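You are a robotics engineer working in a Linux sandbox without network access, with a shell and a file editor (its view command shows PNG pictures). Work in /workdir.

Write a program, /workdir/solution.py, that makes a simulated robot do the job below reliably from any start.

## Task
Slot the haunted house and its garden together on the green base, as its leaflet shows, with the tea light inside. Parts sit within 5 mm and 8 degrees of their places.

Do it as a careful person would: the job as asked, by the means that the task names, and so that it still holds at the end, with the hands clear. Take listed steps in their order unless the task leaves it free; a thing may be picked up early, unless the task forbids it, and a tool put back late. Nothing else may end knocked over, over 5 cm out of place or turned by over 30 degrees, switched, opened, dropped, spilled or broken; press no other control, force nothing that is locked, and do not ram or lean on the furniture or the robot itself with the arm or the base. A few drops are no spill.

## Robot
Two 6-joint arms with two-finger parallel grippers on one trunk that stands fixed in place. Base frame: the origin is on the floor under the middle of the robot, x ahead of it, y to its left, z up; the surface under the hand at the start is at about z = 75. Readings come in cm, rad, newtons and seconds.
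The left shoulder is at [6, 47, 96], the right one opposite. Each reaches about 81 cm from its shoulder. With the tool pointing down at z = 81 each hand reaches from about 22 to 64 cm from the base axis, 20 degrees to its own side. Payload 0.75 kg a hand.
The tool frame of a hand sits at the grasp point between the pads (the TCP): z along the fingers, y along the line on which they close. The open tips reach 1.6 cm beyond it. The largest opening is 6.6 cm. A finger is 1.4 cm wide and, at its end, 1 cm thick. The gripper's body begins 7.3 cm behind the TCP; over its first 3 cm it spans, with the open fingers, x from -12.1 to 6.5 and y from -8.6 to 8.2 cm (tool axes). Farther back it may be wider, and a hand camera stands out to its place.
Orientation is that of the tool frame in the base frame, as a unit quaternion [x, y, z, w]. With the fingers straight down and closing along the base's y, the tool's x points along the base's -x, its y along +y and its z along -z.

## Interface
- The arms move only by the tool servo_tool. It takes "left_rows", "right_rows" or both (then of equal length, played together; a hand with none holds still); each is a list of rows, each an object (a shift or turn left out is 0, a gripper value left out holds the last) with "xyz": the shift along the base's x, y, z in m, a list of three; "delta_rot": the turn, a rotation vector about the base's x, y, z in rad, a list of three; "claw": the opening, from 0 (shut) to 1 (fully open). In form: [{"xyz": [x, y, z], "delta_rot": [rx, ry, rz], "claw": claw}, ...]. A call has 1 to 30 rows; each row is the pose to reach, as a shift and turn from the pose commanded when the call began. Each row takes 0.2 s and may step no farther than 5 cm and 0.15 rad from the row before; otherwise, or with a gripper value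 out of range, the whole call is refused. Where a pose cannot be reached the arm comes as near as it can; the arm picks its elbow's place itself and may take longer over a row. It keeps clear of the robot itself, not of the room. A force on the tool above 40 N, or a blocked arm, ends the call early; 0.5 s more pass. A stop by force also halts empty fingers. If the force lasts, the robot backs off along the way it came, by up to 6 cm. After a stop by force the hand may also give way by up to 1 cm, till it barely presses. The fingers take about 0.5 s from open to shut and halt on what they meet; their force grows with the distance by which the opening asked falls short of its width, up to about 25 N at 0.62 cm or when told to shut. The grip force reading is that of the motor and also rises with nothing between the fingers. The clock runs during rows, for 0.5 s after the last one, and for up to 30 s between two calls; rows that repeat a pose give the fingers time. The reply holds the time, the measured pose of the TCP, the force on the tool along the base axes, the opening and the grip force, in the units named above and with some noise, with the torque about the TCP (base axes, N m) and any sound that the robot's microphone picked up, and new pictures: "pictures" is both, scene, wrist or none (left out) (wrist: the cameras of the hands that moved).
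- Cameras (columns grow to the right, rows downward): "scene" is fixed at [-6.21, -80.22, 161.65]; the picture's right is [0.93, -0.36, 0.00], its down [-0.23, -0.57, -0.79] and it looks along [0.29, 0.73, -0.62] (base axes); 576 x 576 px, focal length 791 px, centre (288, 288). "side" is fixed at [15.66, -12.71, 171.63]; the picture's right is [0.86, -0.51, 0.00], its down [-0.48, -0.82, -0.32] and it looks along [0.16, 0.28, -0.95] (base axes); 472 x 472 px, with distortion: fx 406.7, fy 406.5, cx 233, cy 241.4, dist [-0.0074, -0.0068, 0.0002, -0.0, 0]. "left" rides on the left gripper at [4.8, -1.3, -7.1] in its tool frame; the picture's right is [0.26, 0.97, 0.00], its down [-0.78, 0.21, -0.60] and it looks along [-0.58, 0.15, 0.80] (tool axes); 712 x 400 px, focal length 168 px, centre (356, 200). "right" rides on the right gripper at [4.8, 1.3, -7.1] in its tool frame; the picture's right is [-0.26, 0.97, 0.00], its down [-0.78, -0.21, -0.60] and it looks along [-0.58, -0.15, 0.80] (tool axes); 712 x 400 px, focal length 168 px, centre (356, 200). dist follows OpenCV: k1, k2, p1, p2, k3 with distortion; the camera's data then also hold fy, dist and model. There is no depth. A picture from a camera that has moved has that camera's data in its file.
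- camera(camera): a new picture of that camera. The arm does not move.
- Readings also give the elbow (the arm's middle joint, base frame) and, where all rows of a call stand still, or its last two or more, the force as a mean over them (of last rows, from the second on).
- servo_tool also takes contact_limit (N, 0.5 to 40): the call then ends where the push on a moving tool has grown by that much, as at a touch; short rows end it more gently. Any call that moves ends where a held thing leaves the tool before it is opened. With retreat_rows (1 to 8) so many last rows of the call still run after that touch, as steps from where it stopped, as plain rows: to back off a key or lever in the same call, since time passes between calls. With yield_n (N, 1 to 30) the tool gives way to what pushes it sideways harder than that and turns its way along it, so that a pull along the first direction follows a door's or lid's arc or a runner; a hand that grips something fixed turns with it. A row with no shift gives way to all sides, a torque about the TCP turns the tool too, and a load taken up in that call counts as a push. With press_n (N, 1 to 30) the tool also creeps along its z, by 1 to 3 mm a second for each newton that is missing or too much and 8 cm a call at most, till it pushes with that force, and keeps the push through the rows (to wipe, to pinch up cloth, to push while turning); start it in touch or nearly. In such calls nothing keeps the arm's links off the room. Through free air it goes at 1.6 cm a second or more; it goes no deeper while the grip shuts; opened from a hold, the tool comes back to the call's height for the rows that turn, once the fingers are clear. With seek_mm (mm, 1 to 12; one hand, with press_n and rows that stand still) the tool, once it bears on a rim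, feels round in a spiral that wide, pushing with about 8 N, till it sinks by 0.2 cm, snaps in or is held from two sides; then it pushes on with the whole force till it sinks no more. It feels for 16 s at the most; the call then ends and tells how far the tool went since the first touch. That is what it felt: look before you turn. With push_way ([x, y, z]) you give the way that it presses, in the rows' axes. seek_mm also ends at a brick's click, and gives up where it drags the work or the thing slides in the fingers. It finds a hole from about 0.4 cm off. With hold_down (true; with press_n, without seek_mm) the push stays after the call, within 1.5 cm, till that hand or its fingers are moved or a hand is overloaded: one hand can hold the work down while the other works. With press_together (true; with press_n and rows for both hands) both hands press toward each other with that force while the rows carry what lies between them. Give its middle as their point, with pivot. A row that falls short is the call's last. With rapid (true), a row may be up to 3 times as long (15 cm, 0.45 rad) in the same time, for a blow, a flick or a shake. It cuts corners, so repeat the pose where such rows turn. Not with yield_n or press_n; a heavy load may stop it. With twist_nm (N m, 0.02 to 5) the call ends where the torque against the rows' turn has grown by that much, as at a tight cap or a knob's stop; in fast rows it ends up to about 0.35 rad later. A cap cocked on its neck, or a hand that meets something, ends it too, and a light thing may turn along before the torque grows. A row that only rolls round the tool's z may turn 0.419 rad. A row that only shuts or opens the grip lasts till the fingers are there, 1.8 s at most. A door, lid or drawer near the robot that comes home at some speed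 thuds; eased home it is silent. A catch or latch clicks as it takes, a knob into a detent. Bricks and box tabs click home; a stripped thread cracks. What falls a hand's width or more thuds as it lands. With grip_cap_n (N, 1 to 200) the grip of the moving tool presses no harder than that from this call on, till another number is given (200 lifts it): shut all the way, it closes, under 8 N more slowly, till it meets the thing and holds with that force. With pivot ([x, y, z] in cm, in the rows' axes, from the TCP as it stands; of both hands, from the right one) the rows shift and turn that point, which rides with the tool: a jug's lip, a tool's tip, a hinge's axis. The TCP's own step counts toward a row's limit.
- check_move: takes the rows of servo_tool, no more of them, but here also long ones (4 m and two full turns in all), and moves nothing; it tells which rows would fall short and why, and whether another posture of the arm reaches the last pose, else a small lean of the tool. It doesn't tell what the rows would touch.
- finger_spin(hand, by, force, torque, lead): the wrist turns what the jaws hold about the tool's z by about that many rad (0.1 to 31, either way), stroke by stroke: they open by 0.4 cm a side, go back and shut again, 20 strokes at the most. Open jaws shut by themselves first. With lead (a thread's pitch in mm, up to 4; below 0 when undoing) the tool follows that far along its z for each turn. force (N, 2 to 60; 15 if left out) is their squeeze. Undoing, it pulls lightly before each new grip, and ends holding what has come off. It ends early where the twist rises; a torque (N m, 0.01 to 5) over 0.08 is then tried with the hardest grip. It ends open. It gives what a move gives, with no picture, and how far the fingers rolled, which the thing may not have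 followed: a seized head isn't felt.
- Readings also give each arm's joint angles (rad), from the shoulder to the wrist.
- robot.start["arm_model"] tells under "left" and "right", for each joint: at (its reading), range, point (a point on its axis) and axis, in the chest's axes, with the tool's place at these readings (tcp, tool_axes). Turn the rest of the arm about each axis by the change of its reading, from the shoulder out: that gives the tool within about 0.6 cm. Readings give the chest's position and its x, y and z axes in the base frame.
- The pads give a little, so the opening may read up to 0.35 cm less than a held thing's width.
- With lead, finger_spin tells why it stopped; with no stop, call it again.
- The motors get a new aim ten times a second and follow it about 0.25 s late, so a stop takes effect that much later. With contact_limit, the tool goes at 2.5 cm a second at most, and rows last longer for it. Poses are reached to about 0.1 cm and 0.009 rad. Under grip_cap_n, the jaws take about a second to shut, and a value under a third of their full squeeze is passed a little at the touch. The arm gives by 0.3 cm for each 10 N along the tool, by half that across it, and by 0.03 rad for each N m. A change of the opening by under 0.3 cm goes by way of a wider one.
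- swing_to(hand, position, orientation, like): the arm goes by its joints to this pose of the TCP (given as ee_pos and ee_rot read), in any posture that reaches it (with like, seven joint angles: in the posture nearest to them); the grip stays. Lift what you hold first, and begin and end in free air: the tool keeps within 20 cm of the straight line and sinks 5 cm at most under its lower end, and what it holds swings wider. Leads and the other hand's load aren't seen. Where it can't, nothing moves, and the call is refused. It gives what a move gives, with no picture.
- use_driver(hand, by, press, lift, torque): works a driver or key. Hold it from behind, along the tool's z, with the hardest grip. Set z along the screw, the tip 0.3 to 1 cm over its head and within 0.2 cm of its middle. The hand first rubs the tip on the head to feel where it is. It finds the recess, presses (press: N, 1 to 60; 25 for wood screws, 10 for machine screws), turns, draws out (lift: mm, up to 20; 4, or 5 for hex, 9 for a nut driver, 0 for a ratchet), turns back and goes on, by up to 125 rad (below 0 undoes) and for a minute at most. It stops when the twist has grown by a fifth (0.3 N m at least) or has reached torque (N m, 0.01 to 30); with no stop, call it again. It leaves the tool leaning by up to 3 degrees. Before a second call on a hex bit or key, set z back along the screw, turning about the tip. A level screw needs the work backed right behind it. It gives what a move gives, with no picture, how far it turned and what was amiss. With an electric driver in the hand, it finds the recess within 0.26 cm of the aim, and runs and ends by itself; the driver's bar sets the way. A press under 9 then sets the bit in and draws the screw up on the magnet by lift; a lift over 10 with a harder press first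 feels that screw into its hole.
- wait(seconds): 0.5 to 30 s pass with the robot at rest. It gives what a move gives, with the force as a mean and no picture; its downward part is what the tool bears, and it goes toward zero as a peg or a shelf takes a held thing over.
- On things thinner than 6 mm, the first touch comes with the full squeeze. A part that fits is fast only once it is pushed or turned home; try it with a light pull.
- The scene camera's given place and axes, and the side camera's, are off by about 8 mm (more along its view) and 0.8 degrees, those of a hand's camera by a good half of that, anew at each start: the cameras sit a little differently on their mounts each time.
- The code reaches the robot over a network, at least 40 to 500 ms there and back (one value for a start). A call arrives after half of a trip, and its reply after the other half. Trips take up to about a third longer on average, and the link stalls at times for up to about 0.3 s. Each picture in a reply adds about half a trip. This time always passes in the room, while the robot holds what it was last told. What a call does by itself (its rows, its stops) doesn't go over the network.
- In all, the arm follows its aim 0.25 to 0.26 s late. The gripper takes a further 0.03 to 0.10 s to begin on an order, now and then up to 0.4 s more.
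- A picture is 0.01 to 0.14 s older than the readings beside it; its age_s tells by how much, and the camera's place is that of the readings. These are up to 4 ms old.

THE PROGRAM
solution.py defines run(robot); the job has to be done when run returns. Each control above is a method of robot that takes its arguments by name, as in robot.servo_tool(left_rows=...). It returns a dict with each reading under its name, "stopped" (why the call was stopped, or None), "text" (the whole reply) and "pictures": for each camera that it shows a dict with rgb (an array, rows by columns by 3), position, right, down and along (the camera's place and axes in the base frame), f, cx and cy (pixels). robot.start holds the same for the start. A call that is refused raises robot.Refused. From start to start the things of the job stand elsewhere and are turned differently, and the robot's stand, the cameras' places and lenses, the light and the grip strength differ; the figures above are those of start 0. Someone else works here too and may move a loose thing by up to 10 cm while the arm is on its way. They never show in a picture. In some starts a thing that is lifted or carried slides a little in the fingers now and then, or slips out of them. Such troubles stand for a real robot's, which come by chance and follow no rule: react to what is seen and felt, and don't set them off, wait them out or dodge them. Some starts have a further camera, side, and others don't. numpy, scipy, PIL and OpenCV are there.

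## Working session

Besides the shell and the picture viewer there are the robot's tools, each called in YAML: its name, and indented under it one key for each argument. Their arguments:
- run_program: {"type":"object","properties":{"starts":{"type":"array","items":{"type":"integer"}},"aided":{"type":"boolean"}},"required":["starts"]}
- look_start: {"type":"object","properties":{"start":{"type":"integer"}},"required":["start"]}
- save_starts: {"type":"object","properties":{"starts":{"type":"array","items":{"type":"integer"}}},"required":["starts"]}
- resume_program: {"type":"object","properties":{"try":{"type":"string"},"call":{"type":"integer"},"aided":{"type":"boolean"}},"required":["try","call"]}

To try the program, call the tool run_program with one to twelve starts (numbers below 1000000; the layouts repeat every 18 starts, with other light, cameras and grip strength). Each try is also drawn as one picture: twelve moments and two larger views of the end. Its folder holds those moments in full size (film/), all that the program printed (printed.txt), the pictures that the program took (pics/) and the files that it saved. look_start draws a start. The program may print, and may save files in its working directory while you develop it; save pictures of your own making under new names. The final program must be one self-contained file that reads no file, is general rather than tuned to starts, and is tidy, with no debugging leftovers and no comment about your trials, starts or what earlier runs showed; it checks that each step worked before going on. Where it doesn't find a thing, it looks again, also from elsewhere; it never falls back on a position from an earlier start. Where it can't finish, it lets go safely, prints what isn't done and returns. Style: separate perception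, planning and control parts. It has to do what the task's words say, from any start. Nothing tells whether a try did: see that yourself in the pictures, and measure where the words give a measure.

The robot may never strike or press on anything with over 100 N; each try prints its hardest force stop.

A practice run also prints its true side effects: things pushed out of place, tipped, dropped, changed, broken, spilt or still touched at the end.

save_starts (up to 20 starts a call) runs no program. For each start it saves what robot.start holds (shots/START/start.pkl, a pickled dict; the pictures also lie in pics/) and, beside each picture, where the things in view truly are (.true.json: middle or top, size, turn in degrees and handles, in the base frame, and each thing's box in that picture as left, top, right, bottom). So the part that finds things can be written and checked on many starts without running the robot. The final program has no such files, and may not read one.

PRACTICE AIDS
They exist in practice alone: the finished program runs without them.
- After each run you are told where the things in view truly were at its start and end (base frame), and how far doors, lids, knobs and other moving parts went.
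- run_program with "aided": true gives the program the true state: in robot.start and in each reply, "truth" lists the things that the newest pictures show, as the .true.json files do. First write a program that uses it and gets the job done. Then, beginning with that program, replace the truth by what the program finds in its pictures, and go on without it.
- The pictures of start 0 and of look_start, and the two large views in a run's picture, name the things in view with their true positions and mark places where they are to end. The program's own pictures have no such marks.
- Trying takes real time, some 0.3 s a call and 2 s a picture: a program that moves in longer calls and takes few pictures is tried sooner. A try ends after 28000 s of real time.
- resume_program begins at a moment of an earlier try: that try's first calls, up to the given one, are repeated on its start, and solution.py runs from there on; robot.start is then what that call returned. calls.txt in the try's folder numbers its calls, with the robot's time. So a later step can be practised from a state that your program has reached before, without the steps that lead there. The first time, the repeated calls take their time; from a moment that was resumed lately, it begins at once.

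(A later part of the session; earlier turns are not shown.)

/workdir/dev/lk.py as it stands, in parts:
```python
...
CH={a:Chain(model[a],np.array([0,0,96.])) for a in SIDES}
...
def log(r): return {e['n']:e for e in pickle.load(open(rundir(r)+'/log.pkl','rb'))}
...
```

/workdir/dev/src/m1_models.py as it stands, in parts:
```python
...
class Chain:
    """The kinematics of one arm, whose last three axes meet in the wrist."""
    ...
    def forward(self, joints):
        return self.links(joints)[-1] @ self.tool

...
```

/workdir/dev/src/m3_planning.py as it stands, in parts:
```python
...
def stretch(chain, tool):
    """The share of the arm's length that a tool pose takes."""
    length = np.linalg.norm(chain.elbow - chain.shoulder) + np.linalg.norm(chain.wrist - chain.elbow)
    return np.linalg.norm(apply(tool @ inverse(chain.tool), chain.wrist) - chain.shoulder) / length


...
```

View /workdir/dev/a.png

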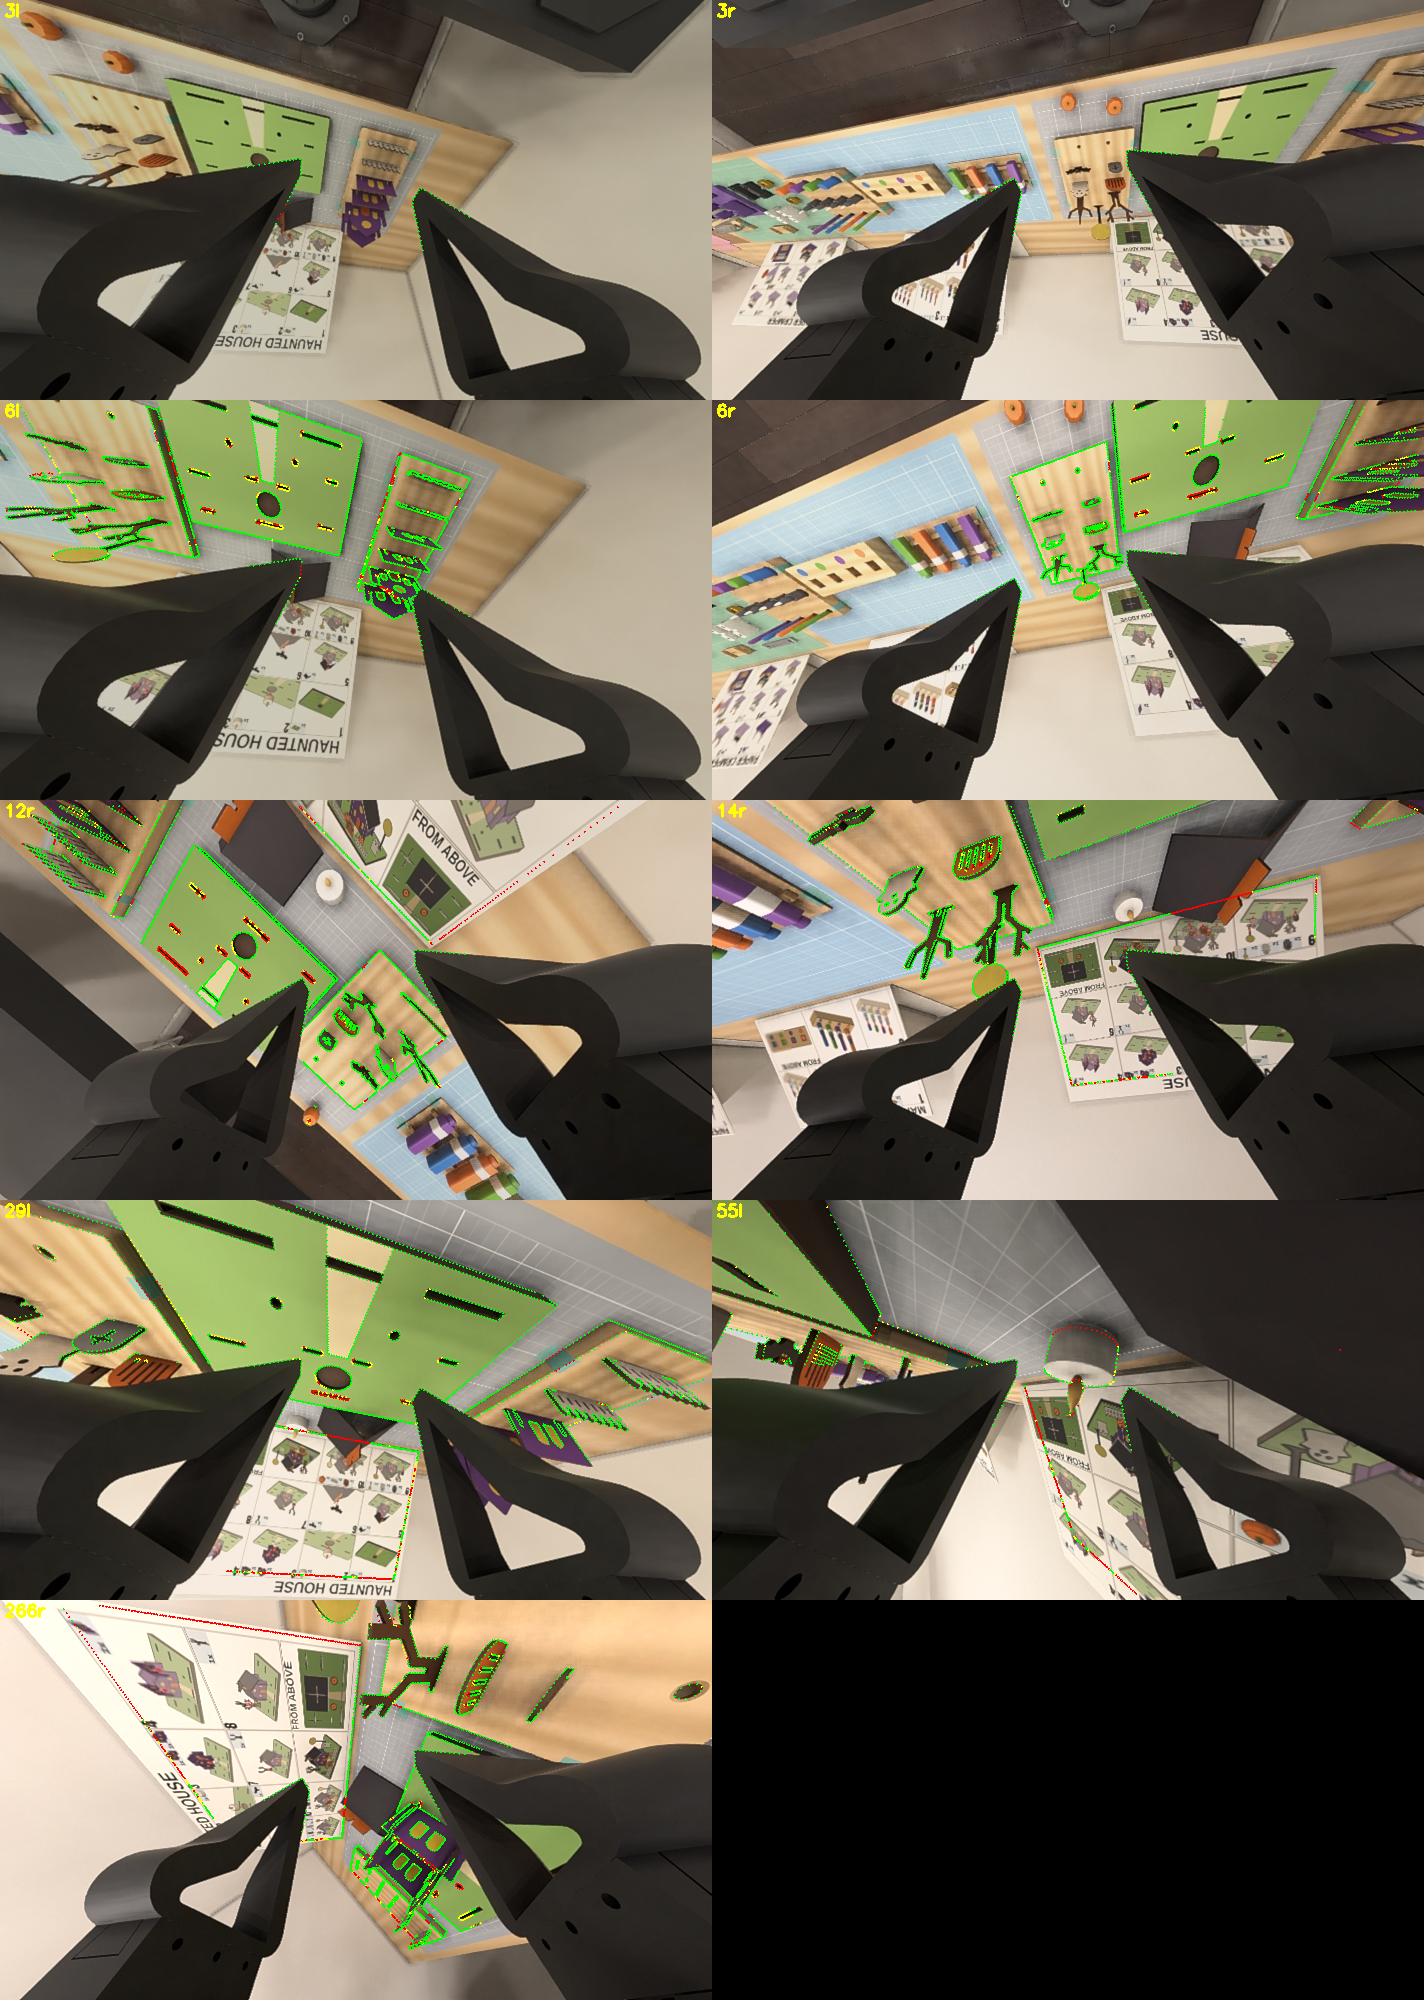

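```bash
cd /workdir && sed -n 92,116p runs/013_start23/printed.txt | cut -c1-210; echo; sed -n 284,292p runs/013_start21/printed.txt | cut -c1-210; echo;  sed -n 366,376p runs/013_start25/printed.txt | cut -c1-210
cat > dev/d2.py <<'E'
import sys;sys.path.insert(0,'dev')
from lk import *
print(CH['left'].limits)
for r,n,s in (('13.23',112,'left'),('13.21',350,'left'),('13.25',467,'right')):
    L=log(r)
    for k in range(n-2,n+3):
        q=np.array(L[k][s+'_joint angles'])[Chain.JOINTS];print(r,k,list(L[k]['args'])[:2],len(L[k]['args'].get(s+'_rows',[])),q,L[k][s+'_ee_pos'],'%.3f'%stretch(CH[s],CH[s].forward(q)))
E
python3 dev/d2.py
```

```text
[103 221s] take first side wall left lean 0 pinch [0.  0.  4.7] at [49.63 34.63 75.44] tilt 0 -> base True
[105 225s]    look l: base (64, 0.73) F (87, 0.87)  in base [ 6.24 22.77 -1.  ] [ 0.27 -0.14  0.19] 
[106 228s]     settle 1 calls -> 0.5 [-0.2   0.12 -0.13] [-0.11 -0.07  0.25]
[107 230s]     line True asked [ 0.12 -0.2  -2.39] got [ 0.1  -0.16 -2.51] force [1.4, -0.6, 1.7] gap 1.87
[107 230s]     settle 0 calls -> 0.8 [-0.03  0.02 -0.12] [ 0.03  0.08 -0.51]
[108 231s]   grip -> 0.00 gap 0.17 force 31.0
[111 234s]    look l: base (0, 0.0) F (91, 0.78)  in base [ 6.06 22.76  2.43] [-0.02  0.62 -0.24] tip [-0.02  0.1   4.66] lean 1 True 
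[111 234s] put first side wall left base True [ 3. -4. -0.]
[112 240s]    TEXT left hand out of reach, approached as far as the arm can: row 17 (row 17: the arm is stretched; short by 1.0 cm and 0.052 rad)
first side wall: the arm did not get through
[114 242s]    look l: base (336, 0.73) F (90, 0.8)  in base [ 1.77 -1.24 15.84] [ 2.16 -2.62 86.98] tip [-0.01  0.11  5.07] lean 1 True 
[114 242s] put first side wall left base True [ 3. -4.  0.]
[118 255s]    look r: base (261, 0.69) F (120, 0.87) | l: base (354, 0.79) F (106, 0.82)  in base [ 3.09 -4.05 11.09] [-0.51 -0.12 89.84] tip [-0.01  0.11  5.02] lean 1 True 
[119 258s]     settle 1 calls -> 0.9 [-0.04 -0.06  0.2 ] [-0.09  0.06 -0.19]
[120 260s]    look l: base (354, 0.81) F (105, 0.79)  in base [ 3.05 -4.09  7.18] [-0.7  -0.04 90.17] tip [-0.01  0.11  5.09] lean 1 True 
[120 260s]     settle 0 calls -> 0.8 [ 0.   -0.01  0.17] [ 0.11 -0.07 -0.17]
[121 262s]     dip True asked 0.53 got [-0.25  0.24 -1.14] force [-5.1, 5.2, -0.6]
[122 264s]     line True asked [ 0.   0.  -2.5] got [ 0.03 -0.06 -2.01] force [1.5, -1.4, 3.1] gap 0.17
[123 266s]     line True asked [-0.03  0.06 -2.5 ] got [-0.04 -0.07 -1.92] force [1.7, -1.0, 1.4] gap 0.17
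[124 267s]     line True asked [ 0.01  0.12 -1.82] got [ 0.06 -0.   -1.  ] force [2.6, -2.8, 3.3] gap 0.17
[125 268s]     line True asked [-0.06  0.13 -0.85] got [0. 0. 0.] force [1.9, -1.3, 3.5] gap 0.17
[126 269s]    look r: base (217, 0.7) F (40, 0.84) | l: base (370, 0.81) F (99, 0.69)  in base [ 2.87 -3.93  1.01] [-0.52  0.11 90.04] tip [-0.01  0.12  5.07] lean 1 True [('l', 'door wall', (225, 0.0))]
[126 269s]   sits -> False h 1.01 [1.02 0.48]
[129 276s]    look r: base (251, 0.68) F (102, 0.78) | l: base (345, 0.76) F (101, 0.77)  in base [ 3.12 -4.06  8.56] [-0.95 -0.07 90.24] tip [-0.01  0.12  5.03] lean 1 True [('l', 'rear wall', (69, 0.0)), ('l'
[132 281s]     settle 3 calls -> 0.8 [-0.06 -0.02  0.03] [ 0.25 -0.26  0.23]

[343 649s]     line True asked [ 0.21 -0.11 -2.65] got [ 0.19 -0.11 -2.66] force [0.6, 1.4, 1.9] gap 1.86
[343 649s]     settle 0 calls -> 0.1 [-0.   -0.01 -0.  ] [-0.03  0.   -0.02]
[344 651s]   grip -> 0.00 gap 0.19 force 27.7
[347 654s]    look r: base (0, 0.0) F (76, 0.88)  in base [  6.54 -29.54   3.53] [-0.   -0.37 -1.84] tip [-0.02 -0.02  3.6 ] lean 9 True 
[347 654s] put ghost right base True [  1.  -10.3   0. ]
[350 668s]    TEXT left hand out of reach, approached as far as the arm can: row 16 (row 16: joint 6 at its end (1 is at the shoulder); short by 0.7 cm and 0.07 rad)
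[353 673s]    look l: base (350, 0.79) F (75, 0.84) | r: base (320, 0.85) F (76, 0.83)  in base [  0.78 -10.     6.99] [ 0.93 -0.44  0.74] tip [-0.01  0.    4.22] lean 8 True 
[358 680s]     settle 5 calls -> 1.9 [-0.15 -0.09 -0.13] [-0.84 -0.69  0.02]
[359 681s]    look r: base (363, 0.85) F (80, 0.86)  in base [  1.18 -10.1    1.56] [ 0.81  0.63 -0.09] tip [-0.01 -0.02  4.22] lean 9 True 

[462 806s] ===== first pumpkin 
[462 806s] search ('first pumpkin', array([ 29.55, -14.99,  76.21]))
[464 813s]    look r: base (212, 0.8) 
[466 818s]    look r: base (104, 0.79) 
[466 818s]    find first pumpkin 2 True None [ 30.47 -15.37  76.81] [-137.23   34.05   86.43] tilt 116 0.8s
[466 818s] take first pumpkin right lean 26 pinch [0.  0.5 1.1] at [ 30.47 -15.37  76.81] tilt 116 -> garden rack False
[467 828s]    TEXT right hand out of reach, approached as far as the arm can: row 7 (row 7: joint 5 at its end (1 is at the shoulder); short by 1.1 cm and 0.0 rad)
[470 836s]    look r: base (91, 0.89) F (92, 0.84)  in base [-10.14 -25.72   0.48] [-129.66   40.37   87.86] 
[472 844s]     settle 2 calls -> 0.4 [ 0.08 -0.11 -0.09] [-1.3   1.03 -0.37]
[473 846s]     line True asked [-0.14 -0.08 -2.37] got [-0.34 -0.34 -2.32] force [-0.9, 0.3, 1.0] gap 5.16
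[474 847s]    look r: base (102, 0.83) F (63, 0.64)  in base [-10.19 -25.54   0.47] [-135.08   46.04   84.59] 
[[-3.05  3.05]
 [-1.82  1.22]
 [ 0.03  3.11]
 [-3.05  3.05]
 [-1.83  2.2 ]
 [-3.05  3.05]]
13.23 110 ['left_rows'] 2 [ 0.29  0.49  1.59 -0.01  1.09 -1.26] [49.02, 34.58, 84.93] 0.765
13.23 111 ['pictures', 'left_rows'] 1 [ 0.29  0.49  1.59 -0.01  1.09 -1.26] [49.07, 34.38, 85.22] 0.766
13.23 112 ['left_rows'] 20 [ 0.76  1.    0.25 -0.04  1.98  0.73] [46.25, 9.19, 96.45] 1.000
13.23 113 ['left_rows'] 3 [ 0.76  0.79  0.57 -0.04  1.85  0.73] [44.99, 10.57, 99.06] 0.982
13.23 114 ['pictures', 'left_rows'] 1 [ 0.76  0.79  0.58 -0.04  1.85  0.73] [45.02, 10.57, 99.06] 0.982
13.21 348 ['right_rows'] 0 [ 0.32  0.01  2.45  0.85  0.66 -1.99] [30.61, 29.27, 85.4] 0.430
13.21 349 ['left_rows'] 21 [ 0.82 -0.21  1.68 -0.01  1.5  -2.02] [28.33, 23.17, 109.96] 0.737
13.21 350 ['left_rows'] 21 [ 1.54 -0.07  1.62 -0.72  1.46 -3.05] [20.07, 10.97, 112.22] 0.758
13.21 351 ['left_rows'] 5 [ 1.54 -0.07  1.99 -0.75  1.16 -2.82] [19.54, 12.45, 100.85] 0.626
13.21 352 ['left_rows'] 10 [ 1.62  0.61  1.34 -0.82  1.53 -2.58] [18.14, 0.64, 93.2] 0.840
13.25 465 ['right_rows'] 15 [ 0.83  0.82  1.17  0.23  1.74 -2.88] [31.35, -12.53, 83.78] 0.884
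13.25 466 ['pictures', 'right_rows'] 1 [ 0.83  0.82  1.17  0.23  1.74 -2.88] [31.36, -12.52, 83.8] 0.884
13.25 467 ['right_rows'] 21 [ 0.83  0.68  0.83  0.27  2.19 -2.77] [31.73, -12.47, 101.07] 0.950
13.25 468 ['right_rows'] 21 [ 1.14  0.03  1.74 -0.49  1.2  -0.3 ] [30.84, -14.48, 102.1] 0.715
13.25 469 ['right_rows'] 11 [ 1.2   0.37  2.07 -0.96  0.78  0.67] [30.84, -15.0, 83.02] 0.593
```

```bash
cd /workdir && sed -n 94,132p runs/013_start34/printed.txt | cut -c1-200; echo; sed -n 170,190p runs/013_start34/printed.txt | cut -c1-200; echo; sed -n 486,512p runs/013_start34/printed.txt | cut -c1-200
```

```text
[98 230s] park right
[103 248s]    look r: base (322, 0.7) F (173, 0.86) | l: base (353, 0.78) F (166, 0.83)  in base [-0.48 -0.16  3.37] [ 0.5  -0.22 -0.27] tip [-0.    0.09  8.2 ] lean 0 True 
[106 252s]     settle 3 calls -> 0.7 [ 0.02 -0.06  0.16] [ 0.18 -0.38 -0.21]
[107 252s]    look l: base (357, 0.78) F (181, 0.81)  in base [-0.08  0.11  1.19] [-0.3   0.19  0.21] tip [-0.01  0.09  8.22] lean 0 True 
[109 255s]     settle 2 calls -> 0.5 [0.05 0.01 0.04] [ 0.31 -0.72  0.22]
[110 256s]     dip True asked 0.66 got [ 0.02  0.03 -0.39] force [-0.6, 1.0, 1.6]
[111 258s]     line True asked [ 0.    0.   -0.85] got [ 0.12 -0.12 -0.14] force [-1.5, -0.5, 10.6] gap 0.2
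[112 258s]     line True asked [-0.12  0.12 -0.85] got [-0.02  0.02 -0.01] force [1.2, -1.4, 13.4] gap 0.2
[113 259s]    look r: base (298, 0.74) F (148, 0.85) | l: base (379, 0.76) F (188, 0.81)  in base [-0.   -0.12  1.03] [-0.06  0.68  0.11] tip [0.01 0.06 8.18] lean 1 True 
[113 259s]   sits -> False h 1.03 [1.07 0.69]
[116 263s]    look r: base (313, 0.7) F (160, 0.85) | l: base (363, 0.76) F (168, 0.8)  in base [ 0.23 -0.13  1.81] [ 0.21 -0.16 -0.12] tip [-0.01  0.07  8.19] lean 1 True 
[121 267s]     settle 5 calls -> 2.1 [ 0.23 -0.14  0.35] [-1.13 -1.49  0.01]
[122 268s]    look l: base (343, 0.76) F (173, 0.81)  in base [-0.22 -0.11  1.15] [ 0.56  0.97 -0.09] tip [-0.01  0.07  8.21] lean 1 True 
[126 272s]     settle 4 calls -> 1.1 [-0.03  0.17 -0.16] [-0.62 -1.03  0.1 ]
[127 273s]     dip True asked 0.86 got [ 0.07 -0.04 -0.3 ] force [-0.9, 0.7, 0.0]
[128 274s]     dip True asked 0.56 got [-0.    0.   -0.27] force [-2.2, 2.5, 5.6]
[129 275s]     line True asked [ 0.    0.   -1.15] got [ 0.09  0.07 -0.16] force [-0.3, 1.7, 16.7] gap 0.22
[130 276s]     line True asked [-0.09 -0.07 -1.15] got [ 0.03 -0.03  0.  ] force [-0.7, 1.8, 18.3] gap 0.22
[131 277s]    look r: base (312, 0.73) F (143, 0.85) | l: base (388, 0.74) F (191, 0.81)  in base [ 0.09 -0.29  1.02] [0.02 1.43 0.1 ] tip [0.01 0.06 8.21] lean 2 True 
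[131 277s]   sits -> False h 1.02 [1.14 1.44]
[134 280s]    look r: base (307, 0.74) F (148, 0.83) | l: base (348, 0.75) F (178, 0.82)  in base [-0.19  0.03  1.28] [ 0.84  1.16 -0.06] tip [-0.01  0.07  8.19] lean 1 True 
[139 285s]     settle 5 calls -> 1.5 [ 0.16 -0.08  0.23] [-1.33 -1.86 -0.14]
[140 286s]    look l: base (353, 0.77) F (177, 0.82)  in base [-0.17 -0.1   1.31] [0.83 1.34 0.03] tip [-0.01  0.07  8.22] lean 1 True 
[141 288s]     settle 1 calls -> 1.1 [-0.03  0.01 -0.1 ] [-1.17 -1.52 -0.  ]
[142 289s]     dip True asked 0.80 got [ 0.   -0.13 -0.48] force [-0.7, -0.1, 1.7]
[143 290s]     line True asked [ 0.    0.   -1.45] got [ 0.19  0.12 -0.13] force [-0.8, 1.3, 18.5] gap 0.2
[144 291s]     line True asked [-0.19 -0.12 -1.45] got [-0.01  0.01 -0.06] force [-1.6, 3.6, 19.6] gap 0.2
[145 292s]    look r: base (314, 0.73) F (148, 0.86) | l: base (378, 0.76) F (189, 0.82)  in base [ 0.13 -0.22  1.03] [0.25 1.65 0.2 ] tip [0.   0.06 8.2 ] lean 2 True 
[145 292s]   sits -> False h 1.03 [1.15 1.68]
[148 296s]    look r: base (320, 0.7) F (161, 0.83) | l: base (314, 0.71) F (182, 0.82)  in base [-0.05 -0.02  1.6 ] [0.75 1.34 0.16] tip [-0.01  0.07  8.18] lean 1 True 
[151 299s]     settle 3 calls -> 0.7 [0.   0.02 0.15] [ 0.24 -0.66  0.11]
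[152 300s]     dip True asked 0.55 got [-0.12  0.07 -0.23] force [-0.9, 0.5, 2.0]
[153 302s]     line True asked [ 0.    0.   -1.75] got [ 0.14 -0.13 -1.02] force [1.0, -0.6, 13.7] gap 0.21
[154 303s]     line True asked [-0.14  0.13 -1.75] got [ 0.05 -0.05  0.03] force [-1.1, 2.6, 20.1] gap 0.2
[155 304s]    look r: base (303, 0.7) F (131, 0.86) | l: base (364, 0.77) F (184, 0.82)  in base [-0.16 -0.05  0.02] [-0.02  1.32  0.12] tip [0.01 0.04 8.18] lean 3 True 
[155 304s]   sits -> True h 0.02 [0.15 1.33]
[157 307s]   grip -> 1.10 gap 1.09 force 0.0
[159 310s]    look r: base (291, 0.72) F (138, 0.86) | l: base (326, 0.75) F (121, 0.86)  in base [-0.16 -0.03  0.01] [ 0.22 -0.16  0.11] 
[159 310s] ===== rear wall 

[211 389s]     settle 4 calls -> 0.8 [-0.02  0.01 -0.17] [-0.4   0.2  -0.07]
[212 391s]    STOP stopped in row 1 (left hand): the force on the tool changed by as much as was asked; the commanded pose now li
[212 391s]     dip False asked 0.87 got [-0.33  0.12 -0.83] force [-3.7, 2.4, -1.2]
[213 392s]     line True asked [ 0.    0.   -0.85] got [ 0.07 -0.13 -0.54] force [7.2, -5.9, 0.7] gap 0.2
[214 394s]     line True asked [-0.07  0.13 -2.5 ] got [-0.23  0.15 -3.  ] force [5.3, -4.8, 1.6] gap 0.2
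[215 397s]    STOP stopped in row 8 (left hand): the force on the tool changed by as much as was asked; the commanded pose now li
[215 397s]     line False asked [ 0.16 -0.02 -2.5 ] got [0.31 0.04 0.04] force [-4.9, 5.6, -1.3] gap 0.2
[216 397s]    look r: base (171, 0.7) F (91, 0.83) | l: base (315, 0.72) F (112, 0.72)  in base [ 2.79 -4.01  3.16] [ -0.51  -0.65 -89.9 ] tip [-0.01  0.04  4.65] lean 1 True [('l', 'rear wall', (247,
[216 397s]   sits -> False h 3.16 [3.17 0.75]
[219 403s]    look r: base (178, 0.65) F (96, 0.86) | l: base (310, 0.69) F (118, 0.76)  in base [ 2.88 -4.08  7.59] [ -0.72  -0.69 -89.86] tip [-0.01  0.05  4.65] lean 1 True [('l', 'rear wall', (151
[221 405s]     settle 2 calls -> 0.9 [ 0.05 -0.11 -0.08] [-0.06  0.21  0.06]
[222 406s]     dip True asked 0.79 got [-0.06  0.07 -0.83] force [-7.6, 6.6, -1.3]
[223 407s]     line True asked [ 0.    0.   -1.15] got [-0.02  0.05 -1.36] force [8.0, -8.2, 0.7] gap 0.2
[224 410s]     line True asked [ 0.02 -0.05 -2.5 ] got [-0.18 -0.01 -2.67] force [0.8, 0.0, 1.6] gap 0.2
[225 412s]     line True asked [ 0.2  -0.04 -2.27] got [ 0.02 -0.02 -2.27] force [0.1, -0.4, 2.2] gap 0.2
[226 413s]     line True asked [ 0.18 -0.02 -1.15] got [ 0.04 -0.05 -0.35] force [2.5, -2.5, 12.4] gap 0.2
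[227 414s]     line True asked [ 0.14  0.03 -1.1 ] got [ 0.01 -0.01  0.  ] force [-0.1, -0.5, 14.6] gap 0.2
[228 415s]    look r: base (161, 0.68) F (90, 0.76) | l: base (269, 0.75) F (103, 0.41)  in base [ 2.95 -3.98  0.  ] [ -0.2    0.07 -89.83] tip [-0.01  0.04  4.63] lean 2 True [('r', 'rear wall', (42,
[228 415s]   sits -> True h 0.00 [0.05 0.26]
[230 418s]   grip -> 1.10 gap 1.11 force 0.1
[232 421s]    look r: base (181, 0.68) F (97, 0.8) | l: base (325, 0.68) F (90, 0.52)  in base [ 2.98 -3.95  0.  ] [  0.14   0.06 -89.73] 

[610 1088s]    look l: base (174, 0.72) F (29, 0.6) | r: base (688, 0.83) F (74, 0.52)  in base [-5.57 -5.32  3.53] [-0.22  1.66 15.79] tip [ 0.14 -0.04  0.75] lean 27 True 
[611 1091s]     settle 1 calls -> 0.4 [-0.05 -0.09 -0.03] [ 0.    0.14 -0.33]
[613 1093s]     settle 2 calls -> 0.6 [ 0.05 -0.02 -0.  ] [-0.16 -0.44 -0.22]
[614 1094s]    look r: base (635, 0.8) F (75, 0.51)  in base [-4.01 -5.05  1.27] [ 0.47  1.94 15.11] tip [ 0.23 -0.08  0.71] lean 29 True [('r', 'first side wall', (52, 0.25))]
[615 1096s]     settle 1 calls -> 0.5 [-0.03  0.01 -0.05] [-0.95 -1.32  1.88]
[616 1097s]     dip True asked 0.75 got [ 0.15 -0.07 -0.38] force [-2.5, -2.4, 1.9]
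[617 1098s]     line True asked [ 0.    0.   -0.85] got [ 0.01  0.07 -0.12] force [-0.7, 2.5, 10.8] gap 2.61
[618 1099s]     line True asked [-0.01 -0.07 -0.85] got [0.04 0.03 0.02] force [0.6, 2.1, 11.9] gap 2.61
[619 1099s]    look l: base (153, 0.7) F (10, 0.55) | r: base (583, 0.74) F (75, 0.49)  in base [-3.51 -5.14  0.81] [ 0.79  2.18 13.48] tip [ 0.22 -0.07  0.71] lean 31 True [('r', 'door wall', (58, 0.
[619 1099s]   sits -> False h 0.81 [0.91 2.32]
[622 1103s]    look l: base (165, 0.71) F (16, 0.43) | r: base (624, 0.76) F (73, 0.54)  in base [-3.8  -5.48  1.16] [-0.04  3.25 13.27] tip [ 0.25 -0.09  0.69] lean 31 True 
[627 1109s]     settle 5 calls -> 1.2 [ 0.   -0.07 -0.07] [-0.79 -3.01  0.85]
[628 1110s]    look r: base (617, 0.77) F (69, 0.54)  in base [-3.74 -5.07  1.31] [ 0.57  2.46 13.84] tip [ 0.24 -0.08  0.69] lean 31 True [('r', 'right', (39, 0.31)), ('r', 'first side wall', (53, 0.
[631 1113s]     settle 3 calls -> 0.9 [0.02 0.03 0.08] [-1.97 -2.4   4.16]
[632 1114s]     dip True asked 0.62 got [-0.02 -0.12 -0.3 ] force [0.5, 1.2, 1.7]
[633 1116s]     line True asked [ 0.    0.   -1.15] got [ 0.01  0.04 -0.49] force [-3.4, -3.0, 9.7] gap 2.61
[634 1116s]     line True asked [-0.01 -0.04 -1.15] got [0.04 0.16 0.03] force [-3.2, -3.2, 12.9] gap 2.61
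[635 1117s]    look l: base (142, 0.73) F (12, 0.57) | r: base (618, 0.7) F (66, 0.54)  in base [-3.91 -5.13  0.5 ] [ 2.58  6.8  11.93] tip [ 0.29 -0.09  0.69] lean 36 True [('r', 'door wall', (63, 0.
[635 1117s]   sits -> False h 0.50 [0.51 7.26]
[638 1121s]    look l: base (156, 0.73) F (16, 0.44) | r: base (618, 0.69) F (65, 0.52)  in base [-4.04 -5.23  1.  ] [ 1.58  6.51 12.82] tip [ 0.29 -0.08  0.66] lean 35 True 
[640 1125s]     settle 2 calls -> 0.8 [-0.07 -0.03 -0.17] [ 0.2   0.99 -0.48]
[641 1127s]     dip True asked 0.88 got [-0.14 -0.32 -0.68] force [0.1, 0.2, 1.5]
[642 1128s]     line True asked [ 0.    0.   -1.45] got [ 0.05  0.24 -0.75] force [-7.0, -11.3, 10.0] gap 2.57
[643 1129s]     line True asked [-0.05 -0.24 -1.45] got [ 0.08  0.16 -0.02] force [-7.1, -11.3, 13.3] gap 2.57
[644 1130s]    look l: base (165, 0.71) F (14, 0.53) | r: base (670, 0.78) F (67, 0.38)  in base [-3.82 -5.14  0.07] [-0.07 -0.67 15.75] tip [ 0.23 -0.06  0.56] lean 36 True [('r', 'right', (42, 0.33)
[644 1130s]   sits -> True h 0.07 [0.11 0.68]
[646 1133s]   grip -> 3.86 gap 3.89 force 0.1
```

```bash
cd /workdir && cat dev/f1.py; for s in 18 21 23 25 29 34; do grep -E "=====|sits" runs/013_start$s/printed.txt | awk '/=====/{printf "\n%s %s:", $4,$5} /sits/{printf " %s", substr($5,1,1)}' | tr '\n' '|'; echo; done; python3 - <<'E'
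import pickle
L=pickle.load(open('/workdir/runs/013_start34/log.pkl','rb'))
e=[x for x in L if x['n']==113][0];print(e['truth'][:3])
E
```

```text
import sys,re,glob
for run in sys.argv[1:]:
    a,_,b=run.partition('.');f=glob.glob(f'/workdir/runs/{int(a):03d}_start{b}/printed.txt')[0]
    lines=open(f).read().split('\n');part=''
    for i,l in enumerate(lines):
        if '=====' in l: part=l.split('=====')[1]
        if 'sits ->' in l:
            j=i-2
            while 'line' in lines[j] or 'STOP' in lines[j] or 'TEXT' in lines[j]: j-=1
            k=j
            while 'look' not in lines[k]: k-=1
            g=lambda s,p:(re.search(p,s) or [0,''])[1]
            print(run,part,g(l,r'sits -> (\w+)'),l.split(']')[0]+']','look',g(lines[k],r'in base (\[.*?\] \[.*?\])'),'|',g(lines[j],r'settle (.*?\])'),'| 1st',g(lines[j+1],r'got (.*?\])'),g(lines[j+1],r'force (.*?\])'),'| end',g(lines[i-1],r'in base (\[.*?\])'))
|tea light: T|door wall: T|rear wall: T|first side: T|second side: T|roof : T|bat : T|forked tree: T|tall tree: F F T T|gravestone : T|ghost : F T|moon : T|first pumpkin: T|second pumpkin: F T|gate : T|first fence: T|second fence: T
|tea light: T|door wall: F T|rear wall: T|first side: T|second side: T|roof : T|bat : T|forked tree: T|tall tree: T T|gravestone : F T|ghost : T|moon : T|first pumpkin: T|second pumpkin: T|gate : T|first fence: T|second fence: T
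|tea light: T|door wall: T|rear wall: T|first side: F T|second side: T|roof : T|bat : T T|forked tree: T T|tall tree: T T|gravestone : T T|ghost : T|moon : T|first pumpkin: T T T|second pumpkin: T T|gate : F T|first fence: T|second fence: T
|tea light: T|door wall: T|rear wall: F T|first side: T|second side: T|roof : T|bat : T|forked tree: T T|tall tree: F T T|gravestone : T|ghost : T|moon : T|first pumpkin: T T|second pumpkin: T|gate : F T|first fence: F T|second fence: T
|first pumpkin: T|tea light: T T|door wall: T|rear wall: T|first side: T|second side: T|roof : T|bat : T|forked tree: T|tall tree: T T|gravestone : T|ghost : F F T|moon : T|first pumpkin: T|second pumpkin: F T|gate : F F T|first fence: T|second fence: T
|tea light: T|door wall: F F F T|rear wall: T|first side: F T|second side: T|roof : T|bat : T|forked tree: T T|tall tree: T T|gravestone : T T|ghost : T|moon : T|first pumpkin: T|second pumpkin: F F T|gate : F T|first fence: T|second fence: T
[{'name': 'slotted lawn base', 'centre': [43.8, 8.9, 75.7], 'size': [27.0, 18.0, 1.5], 'yaw': -89.0, 'tilt': 0, 'foot_top_z': [75.0, 76.5]}, {'name': 'rear house wall', 'centre': [57.5, 34.5, 81.2], 'size': [10.4, 0.3, 11.4], 'yaw': -90.0, 'tilt': 0, 'foot_top_z': [75.5, 86.9]}, {'name': 'door house wall', 'centre': [43.8, 8.8, 82.2], 'size': [10.4, 0.3, 11.4], 'yaw': -89.0, 'tilt': 1, 'foot_top_z': [76.5, 87.9]}]
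```

```bash
cd /workdir && sed -n 1,36p runs/013_start25/printed.txt | cut -c1-150;  python3 dev/lk.py 13.34 25,27 2 full 1; cp dev/a.png dev/b.png; python3 dev/lk.py 13.25 6,12,14,24,26 2 full 1; python3 -c "
import cv2,numpy as np
cv2.imwrite('dev/a.png',np.vstack([cv2.imread('dev/b.png'),cv2.imread('dev/a.png')]))"
```

```text
[0 0s] survey 
[3 4s]    look l: base None | r: base None 
[3 4s]    find base 2 True None [37.44 11.29 76.5 ] [-0.    0.01  7.09] tilt 0 3.1s
[3 4s]    find wall rack 2 True None [42.14 35.05 76.49] [ 0.02 -0.01  0.19] tilt 0 2.3s
[3 4s]    find garden rack 2 True None [ 44.93 -13.85  76.5 ] [0.02 0.   0.15] tilt 0 2.8s
[6 17s]    look l: base (251, 0.75) | r: base (218, 0.86) 
[6 17s]    find roof 4 True None [54.76 15.22 79.93] [ -0.03  -0.02 -89.94] tilt 0 4.9s
[6 17s]    find tea light 4 False  1.9s
[6 17s]    find first pumpkin 4 True None [ 57.03 -23.91  75.9 ] [ 0.18  0.85 -4.16] tilt 1 2.7s
[6 17s]    find second pumpkin 4 True None [ 29.54 -15.39  75.52] [-37.5   38.7   88.89] tilt 48 2.7s
[6 17s] search ('tea light',)
[8 34s]    look r: base (197, 0.78) 
[10 40s]    look r: base (0, 0.0) 
[10 40s]    find tea light 2 False  0.5s
[12 44s]    look r: base (428, 0.83) 
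[14 49s]    look r: base (45, 0.92) 
[14 49s]    find tea light 2 False  1.0s
[16 56s]    look r: base (0, 0.0) 
[18 59s]    look r: base (65, 0.76) 
[18 59s]    find tea light 2 False  0.7s
[20 64s]    look r: base (0, 0.0) 
[22 67s]    look r: base (0, 0.0) 
[22 67s]    find tea light 2 False  0.7s
[24 72s]    look l: base (413, 0.84) [('l', 'leaflet', (162, 0.31))]
[26 78s]    look l: base (135, 0.89) [('l', 'leaflet', (206, 0.32))]
[26 78s]    find tea light 2 True None [54.78 25.04 75.01] [ 0.02 -0.03 -0.89] tilt 0 0.8s
[26 78s]   survey -> base [37.57 11.24 76.49] [-0.    0.01  6.45]
wall rack [42.3  34.44 76.46] [ 0.05  0.02 -0.09]
garden rack [ 44.84 -14.13  76.45] [ 0.01 -0.03 -0.06]
leaflet [61.3   9.98 74.81] [0.35 2.73 1.05]
roof [54.81 14.92 79.98] [ -0.03   0.02 -90.07]
tea light [54.78 25.04 75.01] [ 0.02 -0.03 -0.89]
first pumpkin [ 57.08 -24.25  75.84] [ 0.26  0.27 -3.15]
second pumpkin [ 29.47 -15.69  75.5 ] [-34.06  38.26  87.9 ]
{'left': array([ 0.98,  0.01,  0.07, -2.09, -1.48, -1.7 ]), 'right': array([ 0.42,  0.17, -0.11, -1.72, -0.41,  2.01])}
[26 78s] ===== tea light 
```

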